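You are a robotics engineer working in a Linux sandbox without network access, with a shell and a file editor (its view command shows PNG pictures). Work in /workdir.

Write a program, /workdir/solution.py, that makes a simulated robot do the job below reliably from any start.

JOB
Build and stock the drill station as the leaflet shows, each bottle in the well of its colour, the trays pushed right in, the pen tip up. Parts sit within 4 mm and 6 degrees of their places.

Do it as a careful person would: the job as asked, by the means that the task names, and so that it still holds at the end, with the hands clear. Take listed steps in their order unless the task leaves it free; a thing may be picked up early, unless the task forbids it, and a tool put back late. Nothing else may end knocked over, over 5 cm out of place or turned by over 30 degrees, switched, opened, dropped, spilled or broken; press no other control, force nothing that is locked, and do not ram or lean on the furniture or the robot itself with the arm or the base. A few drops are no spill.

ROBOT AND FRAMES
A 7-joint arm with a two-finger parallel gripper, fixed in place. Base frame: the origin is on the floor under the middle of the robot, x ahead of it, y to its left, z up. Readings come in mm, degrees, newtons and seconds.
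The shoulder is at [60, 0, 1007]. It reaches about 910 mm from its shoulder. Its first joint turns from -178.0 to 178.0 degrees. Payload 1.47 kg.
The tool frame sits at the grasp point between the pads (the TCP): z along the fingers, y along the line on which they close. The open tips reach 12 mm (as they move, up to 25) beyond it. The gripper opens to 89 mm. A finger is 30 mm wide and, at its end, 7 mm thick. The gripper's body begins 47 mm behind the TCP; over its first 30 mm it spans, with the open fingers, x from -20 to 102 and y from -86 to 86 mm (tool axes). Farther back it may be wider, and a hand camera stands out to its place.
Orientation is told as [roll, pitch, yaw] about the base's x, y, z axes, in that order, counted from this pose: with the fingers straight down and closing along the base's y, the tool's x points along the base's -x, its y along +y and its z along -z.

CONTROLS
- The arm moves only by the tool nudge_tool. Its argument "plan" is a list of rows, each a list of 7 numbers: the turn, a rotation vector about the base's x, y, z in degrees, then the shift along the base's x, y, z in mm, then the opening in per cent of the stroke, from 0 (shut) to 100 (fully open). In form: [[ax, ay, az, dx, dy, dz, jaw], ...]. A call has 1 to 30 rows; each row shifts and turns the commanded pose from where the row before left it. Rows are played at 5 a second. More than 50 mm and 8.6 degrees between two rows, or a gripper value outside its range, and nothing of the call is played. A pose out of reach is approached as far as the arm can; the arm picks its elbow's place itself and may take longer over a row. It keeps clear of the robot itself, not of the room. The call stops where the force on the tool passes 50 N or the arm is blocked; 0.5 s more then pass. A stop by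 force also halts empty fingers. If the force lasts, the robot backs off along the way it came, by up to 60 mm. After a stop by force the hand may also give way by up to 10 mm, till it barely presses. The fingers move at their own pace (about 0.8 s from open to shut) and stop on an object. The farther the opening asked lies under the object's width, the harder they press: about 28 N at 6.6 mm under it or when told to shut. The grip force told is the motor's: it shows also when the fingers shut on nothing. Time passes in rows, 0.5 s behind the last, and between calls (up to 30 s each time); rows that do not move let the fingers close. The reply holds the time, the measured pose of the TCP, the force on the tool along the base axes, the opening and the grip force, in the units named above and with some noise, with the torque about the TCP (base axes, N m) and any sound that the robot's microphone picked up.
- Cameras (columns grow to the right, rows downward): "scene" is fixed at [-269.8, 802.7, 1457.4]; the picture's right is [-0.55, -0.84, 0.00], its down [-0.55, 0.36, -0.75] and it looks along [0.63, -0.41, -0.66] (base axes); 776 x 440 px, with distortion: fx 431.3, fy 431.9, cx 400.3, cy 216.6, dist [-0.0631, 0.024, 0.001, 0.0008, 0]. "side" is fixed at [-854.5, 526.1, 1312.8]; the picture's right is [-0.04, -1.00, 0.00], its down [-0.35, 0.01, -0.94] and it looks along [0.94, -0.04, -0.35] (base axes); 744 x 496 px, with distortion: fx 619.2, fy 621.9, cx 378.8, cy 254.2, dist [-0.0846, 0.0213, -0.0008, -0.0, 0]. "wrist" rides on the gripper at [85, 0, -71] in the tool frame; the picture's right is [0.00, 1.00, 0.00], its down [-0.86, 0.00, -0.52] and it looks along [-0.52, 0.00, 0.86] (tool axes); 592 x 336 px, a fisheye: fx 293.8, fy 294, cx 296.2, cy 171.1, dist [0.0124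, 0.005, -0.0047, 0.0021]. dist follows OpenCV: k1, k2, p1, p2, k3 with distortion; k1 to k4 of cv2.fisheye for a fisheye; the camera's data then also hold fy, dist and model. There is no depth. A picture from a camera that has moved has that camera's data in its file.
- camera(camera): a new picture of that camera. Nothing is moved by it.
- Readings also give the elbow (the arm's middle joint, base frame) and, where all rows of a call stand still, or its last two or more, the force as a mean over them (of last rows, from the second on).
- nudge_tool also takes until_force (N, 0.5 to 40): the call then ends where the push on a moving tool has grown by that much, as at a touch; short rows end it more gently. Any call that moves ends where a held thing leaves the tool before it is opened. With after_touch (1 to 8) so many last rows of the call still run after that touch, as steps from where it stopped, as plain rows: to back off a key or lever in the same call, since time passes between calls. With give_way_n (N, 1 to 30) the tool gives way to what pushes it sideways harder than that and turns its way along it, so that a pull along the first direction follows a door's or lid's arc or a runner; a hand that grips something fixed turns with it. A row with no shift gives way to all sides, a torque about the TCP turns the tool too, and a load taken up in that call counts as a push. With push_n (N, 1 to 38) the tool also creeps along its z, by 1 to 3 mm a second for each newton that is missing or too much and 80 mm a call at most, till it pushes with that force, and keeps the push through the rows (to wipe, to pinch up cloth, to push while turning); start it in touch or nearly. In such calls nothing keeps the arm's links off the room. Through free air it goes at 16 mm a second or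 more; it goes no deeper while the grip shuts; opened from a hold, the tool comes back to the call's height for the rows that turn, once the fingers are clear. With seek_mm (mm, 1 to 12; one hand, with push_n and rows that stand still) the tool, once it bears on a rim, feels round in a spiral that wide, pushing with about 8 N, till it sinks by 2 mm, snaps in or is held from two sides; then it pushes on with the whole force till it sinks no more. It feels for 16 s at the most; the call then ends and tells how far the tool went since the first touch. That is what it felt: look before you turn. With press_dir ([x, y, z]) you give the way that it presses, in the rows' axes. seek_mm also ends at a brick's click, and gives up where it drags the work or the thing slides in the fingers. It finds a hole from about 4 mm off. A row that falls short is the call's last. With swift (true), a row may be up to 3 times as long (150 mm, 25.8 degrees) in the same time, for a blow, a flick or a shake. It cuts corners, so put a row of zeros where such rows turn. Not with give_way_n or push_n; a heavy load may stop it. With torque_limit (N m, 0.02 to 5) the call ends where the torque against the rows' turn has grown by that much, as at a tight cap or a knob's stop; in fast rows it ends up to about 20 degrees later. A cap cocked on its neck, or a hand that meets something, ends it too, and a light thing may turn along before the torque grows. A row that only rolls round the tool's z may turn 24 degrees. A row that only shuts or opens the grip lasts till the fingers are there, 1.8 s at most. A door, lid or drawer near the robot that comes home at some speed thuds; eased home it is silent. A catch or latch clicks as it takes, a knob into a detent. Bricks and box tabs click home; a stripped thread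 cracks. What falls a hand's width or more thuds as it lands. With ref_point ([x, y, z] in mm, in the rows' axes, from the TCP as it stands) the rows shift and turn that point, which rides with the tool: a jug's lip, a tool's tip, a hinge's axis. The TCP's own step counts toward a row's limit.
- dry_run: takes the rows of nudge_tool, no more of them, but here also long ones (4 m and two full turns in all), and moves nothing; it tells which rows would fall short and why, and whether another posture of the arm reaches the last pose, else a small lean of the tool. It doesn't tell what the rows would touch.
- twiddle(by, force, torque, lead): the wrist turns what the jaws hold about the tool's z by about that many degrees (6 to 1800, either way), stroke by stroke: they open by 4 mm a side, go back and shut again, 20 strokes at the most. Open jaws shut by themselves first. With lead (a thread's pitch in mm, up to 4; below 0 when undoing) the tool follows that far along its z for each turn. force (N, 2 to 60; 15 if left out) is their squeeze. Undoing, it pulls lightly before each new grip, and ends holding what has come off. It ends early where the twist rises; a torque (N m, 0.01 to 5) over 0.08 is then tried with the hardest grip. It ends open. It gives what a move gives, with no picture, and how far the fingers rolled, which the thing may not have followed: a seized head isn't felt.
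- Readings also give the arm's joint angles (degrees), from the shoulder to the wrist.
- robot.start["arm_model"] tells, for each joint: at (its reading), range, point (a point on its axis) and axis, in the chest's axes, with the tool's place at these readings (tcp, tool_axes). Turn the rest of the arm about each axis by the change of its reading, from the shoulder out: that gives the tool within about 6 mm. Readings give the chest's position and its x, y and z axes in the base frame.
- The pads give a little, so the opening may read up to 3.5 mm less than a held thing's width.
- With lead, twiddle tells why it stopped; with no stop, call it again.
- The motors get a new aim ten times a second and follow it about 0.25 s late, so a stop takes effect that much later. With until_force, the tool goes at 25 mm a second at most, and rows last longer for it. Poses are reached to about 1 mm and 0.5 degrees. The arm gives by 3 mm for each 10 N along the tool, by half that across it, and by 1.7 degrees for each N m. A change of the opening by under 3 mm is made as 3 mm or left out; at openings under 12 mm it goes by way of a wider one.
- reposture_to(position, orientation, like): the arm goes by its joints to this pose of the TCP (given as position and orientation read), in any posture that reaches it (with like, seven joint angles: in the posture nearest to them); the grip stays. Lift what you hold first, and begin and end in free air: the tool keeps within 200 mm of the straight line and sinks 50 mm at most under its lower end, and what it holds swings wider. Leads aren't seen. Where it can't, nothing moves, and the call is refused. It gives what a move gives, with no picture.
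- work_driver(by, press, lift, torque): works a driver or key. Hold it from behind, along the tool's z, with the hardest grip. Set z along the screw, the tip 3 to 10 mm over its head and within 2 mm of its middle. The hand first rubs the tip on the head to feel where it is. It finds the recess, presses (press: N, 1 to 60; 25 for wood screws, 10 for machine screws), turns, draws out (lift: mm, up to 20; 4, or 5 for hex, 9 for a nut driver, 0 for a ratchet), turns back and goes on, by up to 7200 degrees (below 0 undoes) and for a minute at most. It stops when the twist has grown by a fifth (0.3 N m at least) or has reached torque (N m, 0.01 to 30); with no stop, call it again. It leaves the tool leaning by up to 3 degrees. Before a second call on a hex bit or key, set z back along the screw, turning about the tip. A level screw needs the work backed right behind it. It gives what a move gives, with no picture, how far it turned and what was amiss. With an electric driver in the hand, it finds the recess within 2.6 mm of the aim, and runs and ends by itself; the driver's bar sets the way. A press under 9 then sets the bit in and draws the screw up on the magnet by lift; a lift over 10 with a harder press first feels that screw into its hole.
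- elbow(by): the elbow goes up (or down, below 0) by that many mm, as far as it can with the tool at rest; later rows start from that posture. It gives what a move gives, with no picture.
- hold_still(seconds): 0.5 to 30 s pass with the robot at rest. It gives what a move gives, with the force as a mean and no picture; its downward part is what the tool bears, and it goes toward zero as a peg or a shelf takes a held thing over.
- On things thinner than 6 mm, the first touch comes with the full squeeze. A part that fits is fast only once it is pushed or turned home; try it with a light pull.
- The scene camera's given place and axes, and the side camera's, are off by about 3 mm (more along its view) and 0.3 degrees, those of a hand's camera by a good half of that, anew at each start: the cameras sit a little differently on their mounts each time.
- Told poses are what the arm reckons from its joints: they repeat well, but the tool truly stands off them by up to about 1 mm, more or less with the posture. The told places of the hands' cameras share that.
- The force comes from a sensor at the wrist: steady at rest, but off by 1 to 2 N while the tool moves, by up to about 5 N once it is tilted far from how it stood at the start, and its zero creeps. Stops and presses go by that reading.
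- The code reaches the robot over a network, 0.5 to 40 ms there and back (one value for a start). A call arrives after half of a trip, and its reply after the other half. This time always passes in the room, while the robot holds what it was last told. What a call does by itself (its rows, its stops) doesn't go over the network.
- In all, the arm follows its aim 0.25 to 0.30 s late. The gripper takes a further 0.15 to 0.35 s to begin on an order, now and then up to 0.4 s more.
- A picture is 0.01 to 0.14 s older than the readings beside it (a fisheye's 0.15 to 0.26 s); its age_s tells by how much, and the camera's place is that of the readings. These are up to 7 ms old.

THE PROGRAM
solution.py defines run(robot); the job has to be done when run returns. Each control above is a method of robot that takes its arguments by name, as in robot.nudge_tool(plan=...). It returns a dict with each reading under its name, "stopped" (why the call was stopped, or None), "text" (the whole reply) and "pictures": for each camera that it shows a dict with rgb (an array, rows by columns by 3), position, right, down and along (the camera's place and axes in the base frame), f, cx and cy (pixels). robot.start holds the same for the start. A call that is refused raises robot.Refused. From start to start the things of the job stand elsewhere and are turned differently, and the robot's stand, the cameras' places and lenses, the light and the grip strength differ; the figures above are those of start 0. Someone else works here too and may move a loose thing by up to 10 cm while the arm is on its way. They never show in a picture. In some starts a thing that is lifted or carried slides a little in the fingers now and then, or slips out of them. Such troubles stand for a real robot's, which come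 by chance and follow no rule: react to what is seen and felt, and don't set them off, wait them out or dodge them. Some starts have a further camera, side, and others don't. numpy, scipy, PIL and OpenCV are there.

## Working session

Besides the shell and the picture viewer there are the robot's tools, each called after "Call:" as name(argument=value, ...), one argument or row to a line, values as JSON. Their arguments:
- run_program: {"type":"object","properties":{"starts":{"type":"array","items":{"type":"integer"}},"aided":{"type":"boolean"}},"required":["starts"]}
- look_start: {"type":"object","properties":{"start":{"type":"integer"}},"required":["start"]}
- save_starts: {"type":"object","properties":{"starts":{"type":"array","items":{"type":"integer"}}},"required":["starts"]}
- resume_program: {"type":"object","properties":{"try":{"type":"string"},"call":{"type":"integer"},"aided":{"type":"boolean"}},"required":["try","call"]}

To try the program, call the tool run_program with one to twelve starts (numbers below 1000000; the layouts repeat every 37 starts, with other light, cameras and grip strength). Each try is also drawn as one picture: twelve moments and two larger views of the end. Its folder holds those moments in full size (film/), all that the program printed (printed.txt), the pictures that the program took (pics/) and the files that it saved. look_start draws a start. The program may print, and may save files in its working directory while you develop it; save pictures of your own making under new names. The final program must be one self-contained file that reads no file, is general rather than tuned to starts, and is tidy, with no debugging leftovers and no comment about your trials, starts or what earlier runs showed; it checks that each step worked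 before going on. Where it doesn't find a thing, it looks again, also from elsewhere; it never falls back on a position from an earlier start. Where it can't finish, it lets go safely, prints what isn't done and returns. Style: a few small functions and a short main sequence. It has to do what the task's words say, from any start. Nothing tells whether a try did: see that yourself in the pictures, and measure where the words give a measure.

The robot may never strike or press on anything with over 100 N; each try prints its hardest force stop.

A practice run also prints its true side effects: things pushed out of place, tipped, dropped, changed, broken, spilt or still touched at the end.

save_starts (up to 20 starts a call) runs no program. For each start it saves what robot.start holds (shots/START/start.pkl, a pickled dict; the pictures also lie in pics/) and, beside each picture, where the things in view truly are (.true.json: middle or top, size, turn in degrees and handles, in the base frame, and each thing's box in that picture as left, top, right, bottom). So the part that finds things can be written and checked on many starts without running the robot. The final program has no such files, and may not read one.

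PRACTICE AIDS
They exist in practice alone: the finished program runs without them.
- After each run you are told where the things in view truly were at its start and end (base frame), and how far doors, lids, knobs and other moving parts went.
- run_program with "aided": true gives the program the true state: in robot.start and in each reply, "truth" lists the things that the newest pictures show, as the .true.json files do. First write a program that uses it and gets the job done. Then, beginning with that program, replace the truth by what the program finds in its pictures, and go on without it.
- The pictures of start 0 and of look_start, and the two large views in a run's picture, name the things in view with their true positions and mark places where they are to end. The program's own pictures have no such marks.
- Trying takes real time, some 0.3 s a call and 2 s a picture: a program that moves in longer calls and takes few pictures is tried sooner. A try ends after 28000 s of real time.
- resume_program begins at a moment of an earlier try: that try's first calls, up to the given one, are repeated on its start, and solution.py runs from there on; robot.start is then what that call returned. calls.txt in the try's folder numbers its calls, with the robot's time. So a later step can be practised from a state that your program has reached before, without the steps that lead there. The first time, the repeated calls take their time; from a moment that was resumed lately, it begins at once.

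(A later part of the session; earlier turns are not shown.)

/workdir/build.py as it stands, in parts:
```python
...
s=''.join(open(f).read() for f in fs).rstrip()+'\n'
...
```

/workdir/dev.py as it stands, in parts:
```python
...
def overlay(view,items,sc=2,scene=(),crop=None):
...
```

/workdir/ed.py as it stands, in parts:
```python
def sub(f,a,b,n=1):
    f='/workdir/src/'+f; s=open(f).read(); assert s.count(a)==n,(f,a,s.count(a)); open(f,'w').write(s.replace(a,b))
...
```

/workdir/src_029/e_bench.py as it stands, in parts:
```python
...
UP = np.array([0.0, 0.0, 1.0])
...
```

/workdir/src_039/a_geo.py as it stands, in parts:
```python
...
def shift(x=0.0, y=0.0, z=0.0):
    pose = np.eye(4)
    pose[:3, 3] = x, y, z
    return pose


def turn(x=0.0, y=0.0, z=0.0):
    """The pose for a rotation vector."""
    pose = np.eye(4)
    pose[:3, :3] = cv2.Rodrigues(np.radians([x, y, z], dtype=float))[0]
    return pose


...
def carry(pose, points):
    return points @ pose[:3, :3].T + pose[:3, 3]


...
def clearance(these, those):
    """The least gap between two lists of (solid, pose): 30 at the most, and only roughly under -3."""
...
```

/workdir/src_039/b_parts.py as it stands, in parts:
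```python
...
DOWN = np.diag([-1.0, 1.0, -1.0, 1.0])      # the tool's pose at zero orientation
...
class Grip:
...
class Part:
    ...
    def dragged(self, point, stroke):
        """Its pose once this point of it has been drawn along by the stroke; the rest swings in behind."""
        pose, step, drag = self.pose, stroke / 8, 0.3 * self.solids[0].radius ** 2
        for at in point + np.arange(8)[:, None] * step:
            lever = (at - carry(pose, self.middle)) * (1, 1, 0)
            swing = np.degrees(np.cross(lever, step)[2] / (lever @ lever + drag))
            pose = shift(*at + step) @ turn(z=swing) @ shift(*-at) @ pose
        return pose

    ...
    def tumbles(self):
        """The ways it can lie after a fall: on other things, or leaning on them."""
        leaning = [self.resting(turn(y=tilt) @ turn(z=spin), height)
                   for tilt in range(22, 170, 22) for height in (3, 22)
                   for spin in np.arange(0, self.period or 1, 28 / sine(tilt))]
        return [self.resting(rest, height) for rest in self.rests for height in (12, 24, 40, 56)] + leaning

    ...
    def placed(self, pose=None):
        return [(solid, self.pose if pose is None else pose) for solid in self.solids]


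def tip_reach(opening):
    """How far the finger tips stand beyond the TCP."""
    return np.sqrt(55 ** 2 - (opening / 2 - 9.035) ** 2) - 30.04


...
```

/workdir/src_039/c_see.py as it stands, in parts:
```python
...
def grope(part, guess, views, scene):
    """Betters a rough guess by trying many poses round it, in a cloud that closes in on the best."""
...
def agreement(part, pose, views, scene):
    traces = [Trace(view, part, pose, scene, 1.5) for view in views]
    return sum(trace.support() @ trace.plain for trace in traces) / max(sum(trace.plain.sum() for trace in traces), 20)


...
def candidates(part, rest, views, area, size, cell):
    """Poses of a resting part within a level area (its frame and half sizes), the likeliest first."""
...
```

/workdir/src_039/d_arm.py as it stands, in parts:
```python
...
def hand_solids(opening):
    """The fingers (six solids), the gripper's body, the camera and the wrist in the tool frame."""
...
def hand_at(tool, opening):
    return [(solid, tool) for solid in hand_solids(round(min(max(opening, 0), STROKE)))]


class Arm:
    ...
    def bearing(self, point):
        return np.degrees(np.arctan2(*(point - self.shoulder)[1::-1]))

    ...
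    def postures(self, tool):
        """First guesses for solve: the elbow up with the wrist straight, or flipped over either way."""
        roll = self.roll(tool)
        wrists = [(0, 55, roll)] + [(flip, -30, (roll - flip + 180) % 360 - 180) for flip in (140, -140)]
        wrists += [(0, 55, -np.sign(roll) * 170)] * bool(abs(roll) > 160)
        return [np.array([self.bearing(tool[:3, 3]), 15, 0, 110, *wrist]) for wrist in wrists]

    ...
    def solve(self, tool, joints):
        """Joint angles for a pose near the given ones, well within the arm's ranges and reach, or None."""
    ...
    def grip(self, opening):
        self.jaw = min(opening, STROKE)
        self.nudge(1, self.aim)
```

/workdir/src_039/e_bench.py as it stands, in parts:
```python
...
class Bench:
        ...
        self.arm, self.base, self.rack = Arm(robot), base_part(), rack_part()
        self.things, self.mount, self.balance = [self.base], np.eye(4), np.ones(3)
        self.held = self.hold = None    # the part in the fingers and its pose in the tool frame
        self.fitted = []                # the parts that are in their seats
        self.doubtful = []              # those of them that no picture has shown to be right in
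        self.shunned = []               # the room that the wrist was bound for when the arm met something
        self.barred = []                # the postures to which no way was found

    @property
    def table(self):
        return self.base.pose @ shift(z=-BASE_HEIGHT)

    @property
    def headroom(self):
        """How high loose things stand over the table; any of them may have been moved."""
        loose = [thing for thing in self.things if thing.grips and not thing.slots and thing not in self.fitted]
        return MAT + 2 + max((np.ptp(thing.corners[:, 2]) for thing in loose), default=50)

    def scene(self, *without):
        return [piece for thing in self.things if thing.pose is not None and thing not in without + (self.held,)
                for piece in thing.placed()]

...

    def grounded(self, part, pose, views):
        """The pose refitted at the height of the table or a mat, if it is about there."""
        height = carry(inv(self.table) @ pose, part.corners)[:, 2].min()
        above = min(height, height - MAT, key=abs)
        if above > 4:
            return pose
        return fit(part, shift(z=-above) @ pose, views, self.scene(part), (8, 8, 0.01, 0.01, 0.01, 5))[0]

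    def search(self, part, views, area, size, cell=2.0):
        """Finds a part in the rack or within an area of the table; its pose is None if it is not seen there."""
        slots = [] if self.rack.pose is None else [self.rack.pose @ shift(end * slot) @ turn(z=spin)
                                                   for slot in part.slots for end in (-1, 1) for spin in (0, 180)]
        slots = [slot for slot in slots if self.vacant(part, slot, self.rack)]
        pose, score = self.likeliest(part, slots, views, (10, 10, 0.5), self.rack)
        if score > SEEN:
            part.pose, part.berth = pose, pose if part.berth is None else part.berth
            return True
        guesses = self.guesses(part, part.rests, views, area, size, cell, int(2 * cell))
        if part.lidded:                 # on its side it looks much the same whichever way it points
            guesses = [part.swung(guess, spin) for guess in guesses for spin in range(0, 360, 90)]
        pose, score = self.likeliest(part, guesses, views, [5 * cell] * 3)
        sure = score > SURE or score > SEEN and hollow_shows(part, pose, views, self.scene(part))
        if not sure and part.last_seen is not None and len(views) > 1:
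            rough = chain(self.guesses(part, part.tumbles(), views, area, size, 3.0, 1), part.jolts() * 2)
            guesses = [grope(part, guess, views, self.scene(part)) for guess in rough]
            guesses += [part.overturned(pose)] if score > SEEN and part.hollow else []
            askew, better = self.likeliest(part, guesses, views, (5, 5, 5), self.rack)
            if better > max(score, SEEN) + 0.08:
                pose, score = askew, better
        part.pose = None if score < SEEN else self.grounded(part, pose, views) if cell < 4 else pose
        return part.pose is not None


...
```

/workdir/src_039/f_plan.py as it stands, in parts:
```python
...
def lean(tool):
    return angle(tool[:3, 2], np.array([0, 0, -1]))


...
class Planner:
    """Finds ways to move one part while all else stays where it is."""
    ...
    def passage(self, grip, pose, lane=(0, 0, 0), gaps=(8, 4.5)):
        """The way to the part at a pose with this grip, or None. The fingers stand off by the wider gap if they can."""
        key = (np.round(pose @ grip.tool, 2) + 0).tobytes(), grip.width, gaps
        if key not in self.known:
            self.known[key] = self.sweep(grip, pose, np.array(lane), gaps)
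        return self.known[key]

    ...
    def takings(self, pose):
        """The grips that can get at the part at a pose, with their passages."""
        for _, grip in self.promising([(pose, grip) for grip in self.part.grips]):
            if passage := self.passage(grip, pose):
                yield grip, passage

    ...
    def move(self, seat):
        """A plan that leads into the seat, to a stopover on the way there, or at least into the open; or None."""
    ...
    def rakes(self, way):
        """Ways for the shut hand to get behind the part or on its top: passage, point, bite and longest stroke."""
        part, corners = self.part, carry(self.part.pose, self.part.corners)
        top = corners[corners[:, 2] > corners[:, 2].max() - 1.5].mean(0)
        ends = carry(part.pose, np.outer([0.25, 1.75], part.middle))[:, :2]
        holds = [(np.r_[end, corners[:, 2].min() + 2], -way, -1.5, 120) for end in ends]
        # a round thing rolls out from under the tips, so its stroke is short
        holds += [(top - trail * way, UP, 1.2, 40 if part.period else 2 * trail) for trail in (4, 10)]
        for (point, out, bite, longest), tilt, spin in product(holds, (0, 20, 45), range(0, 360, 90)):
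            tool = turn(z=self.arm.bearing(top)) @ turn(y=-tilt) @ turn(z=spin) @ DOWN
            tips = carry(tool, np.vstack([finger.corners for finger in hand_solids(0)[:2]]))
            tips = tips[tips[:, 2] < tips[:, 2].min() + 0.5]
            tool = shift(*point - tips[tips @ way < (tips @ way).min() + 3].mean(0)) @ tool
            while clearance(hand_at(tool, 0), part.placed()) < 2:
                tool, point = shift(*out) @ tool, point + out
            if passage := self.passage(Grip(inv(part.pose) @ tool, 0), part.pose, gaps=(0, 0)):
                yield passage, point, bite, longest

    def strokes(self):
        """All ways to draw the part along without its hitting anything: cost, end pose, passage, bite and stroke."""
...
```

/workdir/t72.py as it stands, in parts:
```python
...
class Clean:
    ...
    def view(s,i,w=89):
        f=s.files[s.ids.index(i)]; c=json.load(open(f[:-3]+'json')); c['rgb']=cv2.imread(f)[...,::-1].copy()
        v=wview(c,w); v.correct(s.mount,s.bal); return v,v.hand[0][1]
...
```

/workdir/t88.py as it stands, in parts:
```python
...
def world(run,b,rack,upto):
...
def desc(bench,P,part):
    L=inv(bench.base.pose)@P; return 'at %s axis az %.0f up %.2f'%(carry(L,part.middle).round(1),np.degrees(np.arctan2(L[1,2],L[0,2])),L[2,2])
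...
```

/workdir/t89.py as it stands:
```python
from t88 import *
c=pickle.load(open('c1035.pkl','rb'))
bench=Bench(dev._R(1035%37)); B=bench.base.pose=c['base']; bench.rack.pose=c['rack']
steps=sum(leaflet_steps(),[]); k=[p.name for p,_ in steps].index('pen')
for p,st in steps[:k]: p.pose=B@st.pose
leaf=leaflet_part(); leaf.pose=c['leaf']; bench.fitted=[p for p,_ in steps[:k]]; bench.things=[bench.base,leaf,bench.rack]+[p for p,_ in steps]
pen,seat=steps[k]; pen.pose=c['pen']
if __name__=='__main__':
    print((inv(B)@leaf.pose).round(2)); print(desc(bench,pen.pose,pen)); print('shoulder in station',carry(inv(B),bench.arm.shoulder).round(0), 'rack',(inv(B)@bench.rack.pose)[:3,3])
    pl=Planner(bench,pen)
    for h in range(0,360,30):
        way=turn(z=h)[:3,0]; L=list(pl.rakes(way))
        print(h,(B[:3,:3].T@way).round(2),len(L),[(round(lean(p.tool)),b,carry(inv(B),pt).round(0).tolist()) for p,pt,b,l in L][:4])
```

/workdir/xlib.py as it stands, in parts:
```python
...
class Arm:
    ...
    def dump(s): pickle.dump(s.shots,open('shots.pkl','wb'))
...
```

View /workdir/a.png

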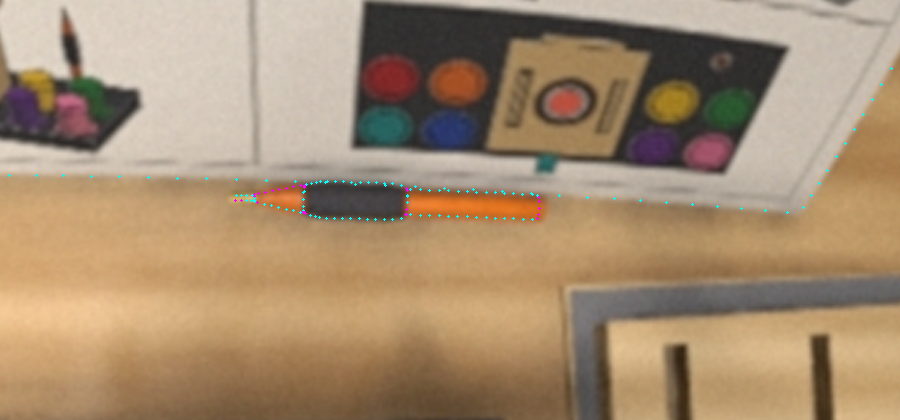

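```bash
cd /workdir && sed -n 150,337p src/c_see.py; cat t72.py | head -40
```

```text
def robust_step(errors, weight, values, spread, scale):
    """One robust least-squares step on values that are expected within spread of zero."""
    now = errors(values)
    slopes = np.transpose([(errors(values + 0.01 * step) - now) / 0.01 for step in np.eye(len(values))])
    prior, change = (2 / np.array(spread)) ** 2, np.zeros(len(values))
    for _ in range(6):
        trust = weight / (1 + ((now + slopes @ change) / scale) ** 2)
        change = -np.linalg.solve(slopes.T @ (trust[:, None] * slopes) + np.diag(prior),
                                  slopes.T @ (trust * now) + prior * values)
    return values + change


def fit(part, guess, views, scene, spread, pivot=None, reaches=NARROW):
    """Draws the part's outline onto the pictures' edges; returns the pose and how well it agrees.

    spread tells how far it may shift along and turn about the pivot's axes.
    """
    pivot = shift(*carry(guess, part.middle)) if pivot is None else pivot
    relative, values = inv(pivot) @ guess, np.zeros(6)

    def errors(step):
        pose = pivot @ twist(step) @ relative
        return np.concatenate([trace.errors(pose) for trace in traces])

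    for reach in reaches:
        traces = [Trace(view, part, pivot @ twist(values) @ relative, scene, reach) for view in views]
        weight = np.concatenate([trace.weight for trace in traces])
        values = robust_step(errors, weight, values, spread, reach / 4)
    pose = pivot @ twist(values) @ relative
    return pose, agreement(part, pose, views, scene)


def grope(part, guess, views, scene):
    """Betters a rough guess by trying many poses round it, in a cloud that closes in on the best."""
    pivot = shift(*carry(guess, part.middle))
    traces = [trace for view in views if len((trace := Trace(view, part, guess, scene, 1)).points)]
    middle, spread = np.zeros(6), np.diag([6, 6, 6, 8, 8, 8]) ** 2
    for stage in range(len(BLURS)):
        steps = CHANCE.multivariate_normal(middle, spread, 500)
        turns, merits = Rotation.from_rotvec(steps[:, 3:], degrees=True).as_matrix(), np.zeros(len(steps))
        for trace in traces:
            every = slice(None, None, 1 + len(trace.points) // 70)
            points = carry(inv(pivot) @ guess, trace.points[every]) @ turns.transpose(0, 2, 1) + steps[:, None, :3]
            found = sample(trace.view.edges[stage], trace.view.project(carry(pivot, points))) @ [1, -1j]
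            merits += (found * (trace.outward[every] @ [1, 1j]) ** 2).real @ trace.plain[every]
        best = steps[np.argsort(-merits)[:25]]
        middle, spread = best.mean(0), 1.3 * np.cov(best.T)
    return pivot @ twist(middle) @ inv(pivot) @ guess


def best_fit(part, guesses, views, scene, spread, enough, reaches=NARROW):
    """The best fit from several guesses, which are tried till one agrees well enough."""
    best = None, -1.0
    for guess in guesses:
        best = max(best, fit(part, guess, views, scene, spread, reaches=reaches), key=score_of)
        if best[1] > enough:
            break
    return best


def around(pose, radius):
    return [pose] + [pose @ shift(x, y) for x, y in circle(radius, count=6)]


def settle(part, guess, views, scene, spread, margin, reaches=NARROW):
    """Fits a part at rest: level, unless it agrees better by a margin when it is let lie askew."""
    level = fit(part, guess, views, scene, (*spread, 0.01, 0.01, 15), reaches=reaches)
    askew = fit(part, level[0], views, scene, (10, 10, 10, 15, 15, 15), reaches=reaches)
    return askew if askew[1] > level[1] + margin and 3 < angle(askew[0][2, :3], level[0][2, :3]) < 25 else level


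def agreement(part, pose, views, scene):
    traces = [Trace(view, part, pose, scene, 1.5) for view in views]
    return sum(trace.support() @ trace.plain for trace in traces) / max(sum(trace.plain.sum() for trace in traces), 20)


def marking(part, pose, views, scene):
    """The support of all points on the part's marks that the views should show."""
    traces = [Trace(view, part, pose, scene, 1.5) for view in views]
    return np.concatenate([trace.support()[trace.index >= len(part.solids)] for trace in traces])


def hollow_shows(part, pose, views, scene):
    """Tells whether the part's hollow is seen where it should be; its outline is the same either way up."""
    support = marking(part, pose, views, scene)
    return part.hollow and support.sum() > 0.45 * max(len(support), 40)


def lid_bonus(part, pose, views, scene):
    """What a lid adds to the part's agreement where it shows, or takes from it where it should and does not."""
    return 0.15 * np.clip((marking(part, pose, views, scene) - 0.25).sum() / 12, -1, 1) if part.lidded else 0.0


def silhouette(view, solids, grow):
    mask = np.zeros(view.rgb.shape[:2], np.uint8)
    for solid, pose in solids:
        cv2.fillConvexPoly(mask, cv2.convexHull(np.int32(view.project(carry(pose, solid.probes)).round())), 1)
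    return cv2.dilate(mask, None, iterations=grow) > 0


def overspill(part, pose, view):
    """How much of the part's colour shows just outside its outline, from 0 to 1."""
    solids, colour = part.placed(pose), part.solids[0].colour
    fringe = silhouette(view, solids, 7) & ~silhouette(view, solids, 2) & ~silhouette(view, view.hand, 6)
    return view.colour(colour)[fringe].mean() if colour and fringe.any() else 0.0


def evidence(views, points, colours):
    """Edge directions (as doubled angles) and colours that the views show on a level grid."""
    edges, seen = np.zeros(points.shape[:2], np.complex64), np.zeros(points.shape[:2], np.float32)
    tints = {colour: np.zeros_like(seen) for colour in colours}
    for view in views:
        pixels, eye = view.project(points), view.pose[:3, 3]
        coarse = points[::4, ::4]
        covered = hidden(eye, coarse.reshape(-1, 3), view.hand).reshape(coarse.shape[:2])
        covered = cv2.resize(np.float32(covered), seen.shape[::-1]) > 0
        weight = np.float32((view.contains(pixels) & ~covered) * unit(eye - points)[..., 2].clip(0) ** 2)
        image = cv2.GaussianBlur(sample(view.rgb, pixels), (0, 0), 0.6)
        slope = (cv2.Sobel(image, -1, 1, 0) + 1j * cv2.Sobel(image, -1, 0, 1)) / 8
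        edges += weight * (slope ** 2).sum(2) / ((abs(slope) ** 2).sum(2) + 60)
        for colour in colours:
            tints[colour] += weight * sample(view.colour(colour), pixels)
        seen += weight
    return edges / (seen + 0.3), {colour: tint / (seen + 0.3) for colour, tint in tints.items()}


def candidates(part, rest, views, area, size, cell):
    """Poses of a resting part within a level area (its frame and half sizes), the likeliest first."""
    pieces, rest = part.solids + part.marks, shift(*-carry(rest, part.middle)[:2]) @ rest
    points, tangents, index = outline(part, rest, np.array([0, 0, 1e5]))
    every = slice(None, None, 1 + len(points) // 120)
    points, tangents, index = carry(rest, points[every]), tangents[every] @ rest[:3, :3].T, index[every]
    places, normals = points[:, :2] @ [1, 1j], tangents[:, :2] @ [1j, -1]
    inward = carry(rest, np.array([pieces[i].centre for i in index]))[:, :2] @ [1, 1j] - places
    normals = -normals * np.sign((normals * inward.conj()).real)
    rim = int(abs(places).max() / cell) + 4
    xs, ys = (cell * np.arange(-int(half / cell) - rim, int(half / cell) + rim + 1) for half in size)
    levels = points[:, 2].max() - 4 * cell * np.round((points[:, 2].max() - points[:, 2]) / (4 * cell))
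    colours = {piece.colour for piece in pieces} - {None, "wood", "dark"}
    maps = {z: evidence(views, carry(area, np.dstack(np.broadcast_arrays(xs, ys[:, None], z))), colours)
            for z in set(levels)}

    def window(image, at):
        column, row = rim + round(at.real / cell), rim + round(at.imag / cell)
        return image[row:row + len(ys) - 2 * rim, column:column + len(xs) - 2 * rim]

    period = part.period if abs(rest[2, 2]) > 0.99 else 360
    best = heading = np.zeros((len(ys) - 2 * rim, len(xs) - 2 * rim), np.float32)
    for yaw in np.arange(0, max(period, 1), np.degrees(1.6 / rim)):
        spin, score = np.exp(1j * np.radians(yaw)), np.zeros_like(best)
        for at, normal, z, i in zip(places * spin, normals * spin, levels, index):
            edges, tints = maps[z]
            score += (window(edges, at) * np.complex64(normal.conj() ** 2)).real
            if pieces[i].colour in tints:
                tint = tints[pieces[i].colour]
                score += window(tint, at - 1.5 * cell * normal) - 0.7 * window(tint, at + 2.5 * cell * normal)
        heading, best = np.where(score > best, yaw, heading), np.maximum(score, best)
    rows, columns = np.nonzero((best == cv2.dilate(best, np.ones((5, 5)))) & (best > 0))
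    order = np.argsort(-best[rows, columns])[:40]
    return [area @ shift(xs[rim + c], ys[rim + r]) @ turn(z=heading[r, c]) @ rest
            for r, c in zip(rows[order], columns[order])]


def calibrate(base, views):
    """Measures the base's pose, and the hand camera's seat on its mount, from several views of the base."""
    start, values, traces = base.pose, np.zeros(12), []
    for view in views:
        pose, _ = best_fit(base, around(start, 6) + around(start, 12)[1:], [view], [], (20, 20, 10, 1, 1, 3), 0.85)
        traces.append(Trace(view, base, pose, [], 1.5))

    def errors(step):
        pose, mount = start @ twist(step[:6]), twist(step[6:])
        return np.concatenate([trace.errors(pose, trace.view.told @ mount) for trace in traces])

    weight = np.concatenate([trace.weight for trace in traces])
    for scale in (8, 4, 2):
        values = robust_step(errors, weight, values, [30, 30, 30, 0.01, 0.01, 30] + [3] * 3 + [0.17] * 3, scale)
    return start @ twist(values[:6]), twist(values[6:])


def colour_cast(base, views):
    """The gains that turn the base's plain middle grey."""
    spots = carry(base.pose, np.c_[circle(18, 0, TOWER_Y), np.zeros(24)])
    grey = np.mean([sample(view.rgb, view.project(spots)[None])[0] for view in views], (0, 1))
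    return grey.mean() / grey


from dev import *
import json
class Clean:
    "a run of the clean build: views from the saved pictures"
    def __init__(s,d,xyyaw):
        s.d='/workdir/runs/'+d; s.files=sorted(glob.glob(s.d+'/pics/*_wrist.png'),key=lambda f:int(f.split('/')[-1].split('_')[0]))
        s.ids=[int(f.split('/')[-1].split('_')[0]) for f in s.files]; s.mount,s.bal=np.eye(4),np.ones(3)
        s.base=base_part(); s.base.pose=shift(*xyyaw[:2],762)@turn(z=xyyaw[2])
        V=[s.view(i)[0] for i in [i for i in s.ids if i>0][:4]]
        s.base.pose,s.mount=calibrate(s.base,V)
        for v in V: v.correct(s.mount,np.ones(3))
        s.bal=colour_cast(s.base,V)
    def view(s,i,w=89):
        f=s.files[s.ids.index(i)]; c=json.load(open(f[:-3]+'json')); c['rgb']=cv2.imread(f)[...,::-1].copy()
        v=wview(c,w); v.correct(s.mount,s.bal); return v,v.hand[0][1]
def station(base):
    N={}
    for p,seat in sum(leaflet_steps(),[]): p.pose=base.pose@seat.pose; N[p.name]=(p,seat)
    return N
if __name__=='__main__':
    C=Clean('035_start1003',(452,363,-47.3)); B=C.base.pose; N=station(C.base); pot,seat=N['wax pot']
    scene=C.base.placed()+[x for n,(p,_) in N.items() if p is not pot for x in p.placed()]
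    for i in (1180,1203,1208,1212): print(i,'tool',(inv(B)@C.view(i)[1])[:3,3].round(1),round(lean(C.view(i)[1]),1))
    V=[C.view(1220,42)[0],C.view(1224)[0]]; goal=B@seat.pose
    for vs in ([V[0]],[V[1]],V):
        for s in (0,6,12):
            P,sc=fit(pot,shift(z=s)@goal,vs,scene,(3,3,2,2,2,3)); print(len(vs),s,(inv(goal)@P)[:3,3].round(1),round(angle(P[:3,2],UP),1),round(sc,2))
    best=max((fit(pot,goal@shift(x,y,12),V,scene,(6,6,6,8,8,3)) for x in (-8,-4,0) for y in (0,5,10,15)),key=score_of)
    print('best',(inv(goal)@best[0])[:3,3].round(1),angle(best[0][:3,2],UP),best[1])
    P,_=fit(pot,goal,[V[1]],scene,(3,3,2,2,2,3))
    ims=[cv2.resize(overlay(v,[(pot,Q)],4,scene,90),(450,450)) for v,Q in ((V[0],best[0]),(V[1],best[0]),(V[1],P))]
    cv2.imwrite('a.png',np.hstack(ims)[...,::-1])
```

```bash
cd /workdir && D=$(ls -d */039_start1030 039_start1030 2>/dev/null | head -1); echo $D; python - <<E
import cv2,numpy as np,glob
ims=[]
for i in (1009,1012,1015,1019):
    f=glob.glob('$D/pics/%03d_*.png'%i)[0]; im=cv2.imread(f); ims.append(cv2.resize(im,None,fx=1.5,fy=1.5,interpolation=cv2.INTER_CUBIC))
cv2.imwrite('b.png',np.vstack([np.hstack(ims[:2]),np.hstack(ims[2:])]))
E
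```

```text
runs/039_start1030
```

View /workdir/b.png

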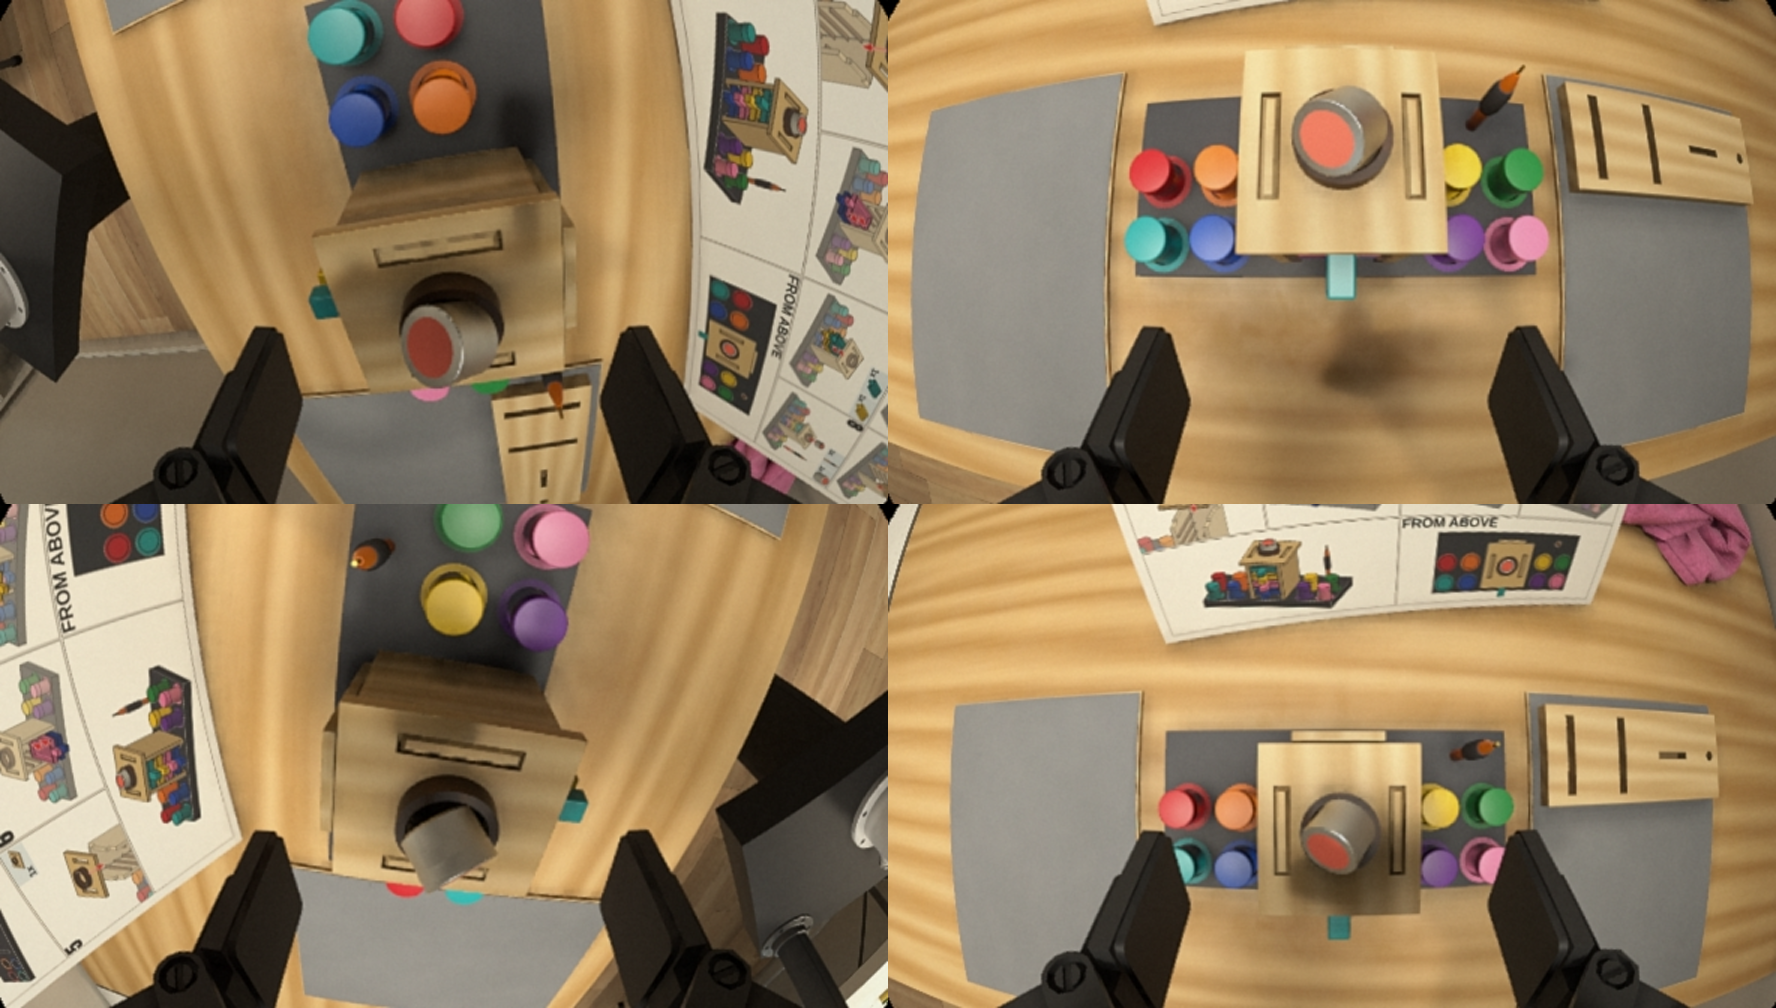

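```bash
cd /workdir && python - <<'E'
from ed import *
sub('e_bench.py','''    def scene(self, *without):''','''    @property
    def roofs(self):
        """The roof, once it is on."""
        return [thing for thing in self.fitted if thing.name == "roof"]

    def scene(self, *without):''')
sub('e_bench.py','''    def grounded(self, part, pose, views):''','''    def perches(self, part, views):
        """Rough poses of a part that has fallen on the roof, or into its ring."""
        for roof, rest in product(self.roofs, part.rests + part.tumbles()):
            yield from candidates(part, rest, views, roof.pose @ shift(z=8), (60, 60), 3.0)[:1]

    def grounded(self, part, pose, views):''')
sub('e_bench.py','''            guesses = [grope(part, guess, views, self.scene(part)) for guess in rough]
''','''            guesses = [grope(part, guess, views, self.scene(part)) for guess in chain(rough, self.perches(part, views))]
''')
sub('e_bench.py','''views, (5, 5, 5), self.rack)''','''views, (5, 5, 5), self.rack, *self.roofs)''')
sub('f_plan.py','''        holds += [(top - trail * way, UP, 1.2, 40 if part.period else 2 * trail) for trail in (4, 10)]
''','''        holds += [(top - trail * way, UP, 1.2, 40 if part.period else 2 * trail + 8) for trail in (1, 4, 10)]
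''')
sub('f_plan.py','product(holds, (0, 20, 45), range','product(holds, (0, 20, 45, 55), range')
E
python build.py dev && cat > t90.py <<'E'
from t88 import *
import time
C,bench,leaf,pot,seat=world('039_start1030',(460,382,-45),(705,200,-45),'wax pot'); B=bench.base.pose
pickle.dump(dict(base=B,mount=C.mount,bal=C.bal,rack=bench.rack.pose,leaf=leaf.pose),open('c1030.pkl','wb'))
V=[C.view(i)[0] for i in (1009,1012,1015)]; pot.last_seen=carry(B,np.array([0,0,100]))
t=time.time(); ok=bench.search(pot,V,bench.table,(150,150)); print(ok,time.time()-t)
print(desc(bench,pot.pose,pot),agreement(pot,pot.pose,V,bench.scene(pot)))
t=time.time(); plan=Planner(bench,pot).move(seat); print(time.time()-t, plan and (plan.seat.final,plan.cost,lean(plan.taking.tool),plan.grip.width,plan.grip.tool[:3,3]))
cv2.imwrite('a.png',np.hstack([cv2.resize(overlay(v,[(pot,pot.pose)],4,bench.scene(pot),90),(450,450)) for v in V])[...,::-1])
E
cat > t91.py <<'E'
from t89 import *
import time
pl=Planner(bench,pen)
for k in range(4):
    pl=Planner(bench,pen); print(desc(bench,pen.pose,pen),'takings',len(list(pl.takings(pen.pose))))
    if any(pl.takings(pen.pose)): 
        plan=pl.move(seat); print('plan',plan and plan.seat.final); break
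    t=time.time(); S=sorted(pl.strokes(),key=first_of); s=next((x for x in S if any(pl.takings(x[1]))),S[0])
    print(len(S),round(time.time()-t),round(s[0],1),'tip',carry(inv(B)@s[2].tool,np.array([0,0,tip_reach(0)])).round(1),'lean',round(lean(s[2].tool)),'y',(inv(B)@s[2].tool)[:3,1].round(2),'bite',s[3],(B[:3,:3].T@s[4]).round(0))
    pen.pose=s[1]
E
(python t90.py > o90.txt 2>&1 &) ; timeout 200 python t91.py; sleep 5; cat o90.txt
```

```text
1935 lines
at [106.1 141.8 -15.4] axis az 178 up -0.00 takings 0
Traceback (most recent call last):
  File "/workdir/t91.py", line 8, in <module>
    t=time.time(); S=sorted(pl.strokes(),key=first_of); s=next((x for x in S if any(pl.takings(x[1]))),S[0])
                                                                                                       ~^^^
IndexError: list index out of range
```

```bash
cd /workdir && cat o90.txt; cat > t92.py <<'E'
from t89 import *
pl=Planner(bench,pen); part=pen
corners = carry(part.pose, part.corners); top = corners[corners[:, 2] > corners[:, 2].max() - 1.5].mean(0)
print('top',carry(inv(B),top), 'least',clearance(part.placed(), pl.scene))
way=B[:3,:3]@np.array([0,-1.,0])
names={id(s):t.name for t in bench.things for s in t.solids}
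for trail,tilt,spin in product((1,4),(20,30,45,55),(0,90,180)):
    point=top-trail*way
    tool = turn(z=pl.arm.bearing(top)) @ turn(y=-tilt) @ turn(z=spin) @ DOWN
    tips = carry(tool, np.vstack([finger.corners for finger in hand_solids(0)[:2]]))
    tips = tips[tips[:, 2] < tips[:, 2].min() + 0.5]
    tool = shift(*point - tips[tips @ way < (tips @ way).min() + 3].mean(0)) @ tool
    n=0
    while clearance(hand_at(tool, 0), part.placed()) < 2: tool=shift(*UP)@tool; n+=1
    c=sorted((round(clearance(hand_at(tool,0),[o]),1),names.get(id(o[0]),'?')) for o in pl.obstacles)[:2]
    print(trail,tilt,spin,n,c,bool(pl.passage(Grip(inv(part.pose) @ tool, 0), part.pose, gaps=(0, 0))),[pl.arm.solve(tool,g) is not None for g in pl.arm.postures(tool)])
E
python t92.py; grep -n "def clearance" -A22 src/a_geo.py
```

```text
True 8.788560152053833
at [ -0.7  -8.2 122.1] axis az -130 up 0.67 0.7622432574105505
1.5038280487060547 (True, np.float64(10.654841251099883), np.float64(27.794099469274226), 32.4, array([-0.74389614, -0.42948863, 42.75045585]))
top [ 98.75787955 142.11083581  -9.51957865] least -0.6808883390898925
1 20 0 4 [(np.float64(-4.3), 'leaflet'), (np.float64(-1.0), 'leaflet')] False [True, False, False, True]
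1 20 90 4 [(np.float64(-1.0), 'leaflet'), (np.float64(-1.0), 'leaflet')] False [True, False, False]
1 20 180 4 [(np.float64(-13.5), 'leaflet'), (np.float64(-1.0), 'leaflet')] False [True, False, False]
1 30 0 4 [(np.float64(-9.3), 'yellow bottle'), (np.float64(-7.6), 'leaflet')] False [True, False, False, True]
1 30 90 4 [(np.float64(0.1), 'leaflet'), (np.float64(1.0), 'leaflet')] False [True, False, False]
1 30 180 4 [(np.float64(-7.6), 'leaflet'), (np.float64(-0.9), 'leaflet')] False [True, False, False]
1 45 0 4 [(np.float64(-21.4), 'yellow bottle'), (np.float64(-13.5), 'roof')] False [True, True, True, True]
1 45 90 4 [(np.float64(-3.6), 'roof'), (np.float64(2.5), 'right side')] False [True, True, True]
1 45 180 4 [(np.float64(-13.5), 'roof'), (np.float64(-5.0), 'right side')] False [True, True, True]
1 55 0 3 [(np.float64(-20.5), 'yellow bottle'), (np.float64(-19.0), 'roof')] False [True, True, True, True]
1 55 90 4 [(np.float64(-5.2), 'green bottle'), (np.float64(-4.9), 'roof')] False [True, True, True]
1 55 180 3 [(np.float64(-19.0), 'roof'), (np.float64(-10.8), 'right side')] False [True, True, True]
4 20 0 3 [(np.float64(-7.4), 'leaflet'), (np.float64(-1.0), 'leaflet')] False [True, False, False, True]
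4 20 90 3 [(np.float64(-4.1), 'leaflet'), (np.float64(-0.9), 'leaflet')] False [True, False, False]
4 20 180 3 [(np.float64(-16.6), 'leaflet'), (np.float64(-1.0), 'leaflet')] False [True, False, False]
4 30 0 3 [(np.float64(-10.8), 'leaflet'), (np.float64(-8.7), 'yellow bottle')] False [True, False, False, True]
4 30 90 3 [(np.float64(-2.1), 'leaflet'), (np.float64(-1.0), 'leaflet')] False [True, False, False]
4 30 180 3 [(np.float64(-10.8), 'leaflet'), (np.float64(-0.8), 'leaflet')] False [True, False, False]
4 45 0 3 [(np.float64(-20.2), 'yellow bottle'), (np.float64(-13.4), 'roof')] False [True, True, True, True]
4 45 90 3 [(np.float64(-0.8), 'roof'), (np.float64(0.4), 'leaflet')] False [True, True, True]
4 45 180 3 [(np.float64(-13.4), 'roof'), (np.float64(-5.1), 'right side')] False [True, True, True]
4 55 0 3 [(np.float64(-20.4), 'yellow bottle'), (np.float64(-18.9), 'roof')] False [True, True, True, True]
4 55 90 3 [(np.float64(-4.3), 'green bottle'), (np.float64(-2.6), 'base')] False [True, True, True]
4 55 180 3 [(np.float64(-18.9), 'roof'), (np.float64(-10.8), 'right side')] False [True, True, True]
144:def clearance(these, those):
145-    """The least gap between two lists of (solid, pose): 30 at the most, and only roughly under -3."""
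146-    if not these or not those:
147-        return 30.0
148-    centres = [np.array([carry(pose, solid.centre) for solid, pose in group]) for group in (these, those)]
149-    radii = [np.array([solid.radius for solid, _ in group]) for group in (these, those)]
150-    apart = norm(centres[0][:, None] - centres[1], axis=2) - radii[0][:, None] - radii[1]
151-    least = 30.0
152-    for i, j in zip(*np.unravel_index(np.argsort(apart, axis=None), apart.shape)):
153-        if apart[i, j] >= least or least < -3:
154-            break
155-        (a, pose_a), (b, pose_b) = these[i], those[j]
156-        a_in_b = inv(pose_b) @ pose_a
157-        if b.gap(carry(a_in_b, a.centre)[None]) - a.radius < least:
158-            least = min(least, b.gap(carry(a_in_b, a.probes)), a.gap(carry(inv(a_in_b), b.probes)))
159-    return least
160-
161-
```

```bash
cd /workdir && python - <<'E'
from ed import *
sub('f_plan.py','product(holds, (0, 20, 45, 55), range','product(holds, (0, 20, 35, 45), range')
E
python build.py dev; sed -i 's/product((1,4),(20,30,45,55),(0,90,180))/product((1,4),(30,35,40,45),(90,270))/' t92.py; (python t92.py > o92.txt &); timeout 300 python t91.py; cat o92.txt
```

```text
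1935 lines
at [106.1 141.8 -15.4] axis az 178 up -0.00 takings 0
24 10 44.4 tip [113.4 146.1  -1.5] lean 35 y [-0.1  -0.81 -0.57] bite 1.2 [ 3. -1. -0.]
at [109.3 141.3 -15.4] axis az 180 up -0.00 takings 0
16 9 44.7 tip [116.7 144.8  -1.5] lean 35 y [-0.11 -0.81 -0.57] bite 1.2 [ 2.  0. -0.]
at [110.9 141.6 -15.4] axis az 178 up -0.00 takings 0
18 9 44.8 tip [118.3 145.7  -1.5] lean 35 y [-0.11 -0.81 -0.57] bite 1.2 [ 3. -1. -0.]
at [114.2 141.  -15.4] axis az -180 up -0.00 takings 0
26 10 44.9 tip [121.5 144.3  -1.5] lean 35 y [-0.11 -0.81 -0.57] bite 1.2 [ 2.  0. -0.]
top [ 98.75787955 142.11083581  -9.51957865] least -0.6808883390898925
1 30 90 4 [(np.float64(0.1), 'leaflet'), (np.float64(1.0), 'leaflet')] False [True, False, False]
1 30 270 4 [(np.float64(0.1), 'leaflet'), (np.float64(1.0), 'leaflet')] False [True, False, False]
1 35 90 4 [(np.float64(1.2), 'leaflet'), (np.float64(2.1), 'leaflet')] True [True, False, False]
1 35 270 4 [(np.float64(1.2), 'leaflet'), (np.float64(2.1), 'leaflet')] True [True, False, False]
1 40 90 4 [(np.float64(0.8), 'roof'), (np.float64(2.3), 'leaflet')] True [True, False, False]
1 40 270 4 [(np.float64(2.3), 'leaflet'), (np.float64(3.2), 'leaflet')] True [True, False, False]
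1 45 90 4 [(np.float64(-3.6), 'roof'), (np.float64(2.5), 'right side')] False [True, True, True]
1 45 270 4 [(np.float64(-2.5), 'back'), (np.float64(3.5), 'leaflet')] False [True, True, True]
4 30 90 3 [(np.float64(-2.1), 'leaflet'), (np.float64(-1.0), 'leaflet')] False [True, False, False]
4 30 270 3 [(np.float64(-2.1), 'leaflet'), (np.float64(-1.0), 'leaflet')] False [True, False, False]
4 35 90 3 [(np.float64(-1.0), 'leaflet'), (np.float64(-1.0), 'leaflet')] False [True, False, False]
4 35 270 3 [(np.float64(-1.0), 'leaflet'), (np.float64(-1.0), 'leaflet')] False [True, False, False]
4 40 90 3 [(np.float64(-0.8), 'leaflet'), (np.float64(0.1), 'leaflet')] False [True, False, False]
4 40 270 3 [(np.float64(-0.8), 'leaflet'), (np.float64(0.1), 'leaflet')] False [True, False, False]
4 45 90 3 [(np.float64(-0.8), 'roof'), (np.float64(0.4), 'leaflet')] False [True, True, True]
4 45 270 3 [(np.float64(0.4), 'leaflet'), (np.float64(0.5), 'back')] False [True, True, True]
```

View /workdir/a.png

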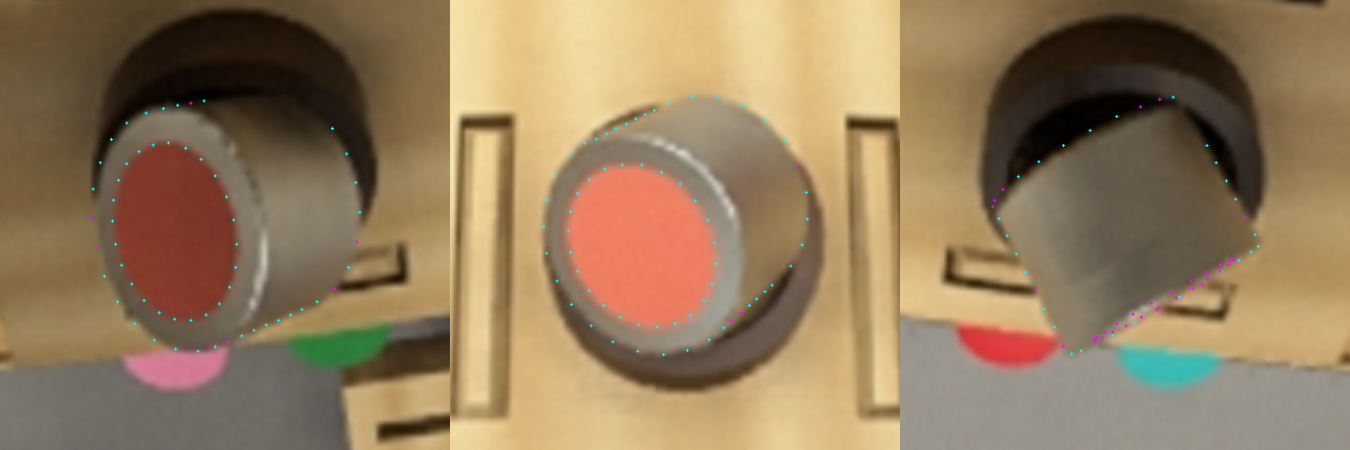

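```bash
cd /workdir && python - <<'E'
from ed import *
sub('b_parts.py','''        pose, step, drag = self.pose, stroke / 8, 0.3 * self.solids[0].radius ** 2
''','''        pose, step, drag = self.pose, stroke / 8, 0.3 * norm(self.corners - self.middle, axis=1).max() ** 2
''')
E
python build.py dev; sed -i 's/range(4)/range(6)/' t91.py; timeout 300 python t91.py; cat t87.py; cat o87.txt | tail -40
```

```text
1935 lines
at [106.1 141.8 -15.4] axis az 178 up -0.00 takings 0
54 12 38.8 tip [114.1 146.9  -1.5] lean 35 y [-0.1  -0.81 -0.57] bite 1.2 [  3. -10.  -0.]
at [108.8 132.8 -15.4] axis az -178 up -0.00 takings 0
342 12 30.1 tip [116.2 140.9  -4.1] lean 20 y [0.12 0.93 0.34] bite 1.2 [  4. -15.  -0.]
at [113.6 118.4 -15.4] axis az -171 up -0.00 takings 2
plan True
from dev import *
import dev,time
LAY={1019:((354,417,-45),(599.3,244.9,-42)),1015:((473,-7,-86),(549.5,-304,-91)),1013:((493,426,-44),(743,245.5,-43))}
def case(a):
    lay,name,rest,x,y,az=a; (bx,by,byaw),(rx,ry,ryaw)=LAY[lay]
    bench=Bench(dev._R(lay%37)); B=bench.base.pose=shift(bx,by,762)@turn(z=byaw); bench.rack.pose=shift(rx,ry,762)@turn(z=ryaw)
    steps=sum(leaflet_steps(),[]); k=[p.name for p,_ in steps].index(name); part,seat=steps[k]
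    for p,s in steps[:k]: p.pose=B@s.pose
    bench.fitted=[p for p,_ in steps[:k]]; bench.things=[bench.base,bench.rack]+[p for p,_ in steps]
    if part.slots: part.berth=bench.rack.pose@shift(-part.slots[0] if 'side' in name else part.slots[0])
    R={'y90':turn(y=90),'y-90':turn(y=-90),'y180':turn(y=180),'x90':turn(x=90)}[rest]
    part.pose=B@shift(x,y,-22)@turn(z=az)@part.resting(R); seq=[]; t=time.time(); rng=np.random.default_rng(1)
    for i in range(6):
        pl=Planner(bench,part); p=pl.move(seat)
        if p and p.seat is seat: seq.append('FINAL'); break
        if p:
            G=p.goal
            if not p.seat.depth: G=shift(z=-22-carry(G,part.corners)[:,2].min())@G
            part.pose=part.swung(B@shift(*rng.normal(0,1,2))@G,rng.normal(0,2)*(not p.seat.depth)); seq.append('berth' if p.seat.depth else 'park%.0f'%G[2,2])
        else:
            S=sorted(pl.strokes(),key=first_of)
            if not S: seq.append('STUCK'); break
            part.pose=next((s for s in S if any(pl.takings(s[1]))),S[0])[1]; seq.append('rake')
    print(a,' '.join(seq),'%.0fs'%(time.time()-t),flush=True)
if __name__=='__main__':
    from multiprocessing import Pool
    K=[('wax pot','y90'),('wax pot','y180'),('pen','y90'),('pink bottle','y90'),('pink bottle','y180'),('right side','y90'),('right side','y-90'),('back','x90'),('teal tray','y180')]
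    L=[(lay,n,r,x,y,az) for lay,x,y,az in ((1015,210,-110,170),(1013,190,-100,20),(1019,230,-120,260),(1015,200,-100,80),(1013,220,-130,200),(1019,190,-110,110)) for n,r in K]
    with Pool(2) as P: P.map(case,L,1)
(1013, 'right side', 'y-90', 190, -100, 20) FINAL 2s
(1013, 'back', 'x90', 190, -100, 20) berth FINAL 7s
(1013, 'pink bottle', 'y180', 190, -100, 20) rake rake rake rake rake rake 1279s
(1013, 'teal tray', 'y180', 190, -100, 20) park0 park1 FINAL 12s
(1019, 'wax pot', 'y90', 230, -120, 260) park1 FINAL 14s
(1019, 'pen', 'y90', 230, -120, 260) berth FINAL 13s
(1019, 'pink bottle', 'y90', 230, -120, 260) FINAL 2s
(1019, 'wax pot', 'y180', 230, -120, 260) park0 park0 park1 FINAL 42s
(1019, 'right side', 'y90', 230, -120, 260) berth FINAL 3s
(1019, 'right side', 'y-90', 230, -120, 260) FINAL 2s
(1019, 'back', 'x90', 230, -120, 260) berth FINAL 8s
(1019, 'teal tray', 'y180', 230, -120, 260) park0 park1 FINAL 15s
(1015, 'wax pot', 'y90', 200, -100, 80) park0 park1 FINAL 29s
(1015, 'wax pot', 'y180', 200, -100, 80) park0 park0 park1 FINAL 42s
(1015, 'pen', 'y90', 200, -100, 80) FINAL 2s
(1015, 'pink bottle', 'y90', 200, -100, 80) FINAL 2s
(1019, 'pink bottle', 'y180', 230, -120, 260) rake rake rake rake rake rake 454s
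(1015, 'right side', 'y90', 200, -100, 80) FINAL 2s
(1015, 'right side', 'y-90', 200, -100, 80) FINAL 2s
(1015, 'back', 'x90', 200, -100, 80) berth FINAL 9s
(1015, 'teal tray', 'y180', 200, -100, 80) park0 park1 FINAL 17s
(1013, 'wax pot', 'y90', 220, -130, 200) park1 FINAL 16s
(1013, 'wax pot', 'y180', 220, -130, 200) park0 park0 park1 FINAL 45s
(1013, 'pen', 'y90', 220, -130, 200) FINAL 1s
(1013, 'pink bottle', 'y90', 220, -130, 200) FINAL 2s
(1015, 'pink bottle', 'y180', 200, -100, 80) rake rake rake rake rake rake 498s
(1013, 'right side', 'y90', 220, -130, 200) FINAL 3s
(1013, 'right side', 'y-90', 220, -130, 200) FINAL 2s
(1013, 'back', 'x90', 220, -130, 200) berth FINAL 11s
(1013, 'teal tray', 'y180', 220, -130, 200) park0 park1 FINAL 17s
(1019, 'wax pot', 'y90', 190, -110, 110) park0 park1 FINAL 37s
(1019, 'wax pot', 'y180', 190, -110, 110) park0 park1 FINAL 34s
(1019, 'pen', 'y90', 190, -110, 110) berth FINAL 15s
(1019, 'pink bottle', 'y90', 190, -110, 110) park0 FINAL 31s
(1013, 'pink bottle', 'y180', 220, -130, 200) rake rake rake rake rake rake 489s
(1019, 'right side', 'y90', 190, -110, 110) park0 berth FINAL 7s
(1019, 'right side', 'y-90', 190, -110, 110) FINAL 4s
(1019, 'back', 'x90', 190, -110, 110) berth FINAL 11s
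(1019, 'teal tray', 'y180', 190, -110, 110) park0 park1 FINAL 15s
(1019, 'pink bottle', 'y180', 190, -110, 110) rake rake rake rake rake rake 499s
```

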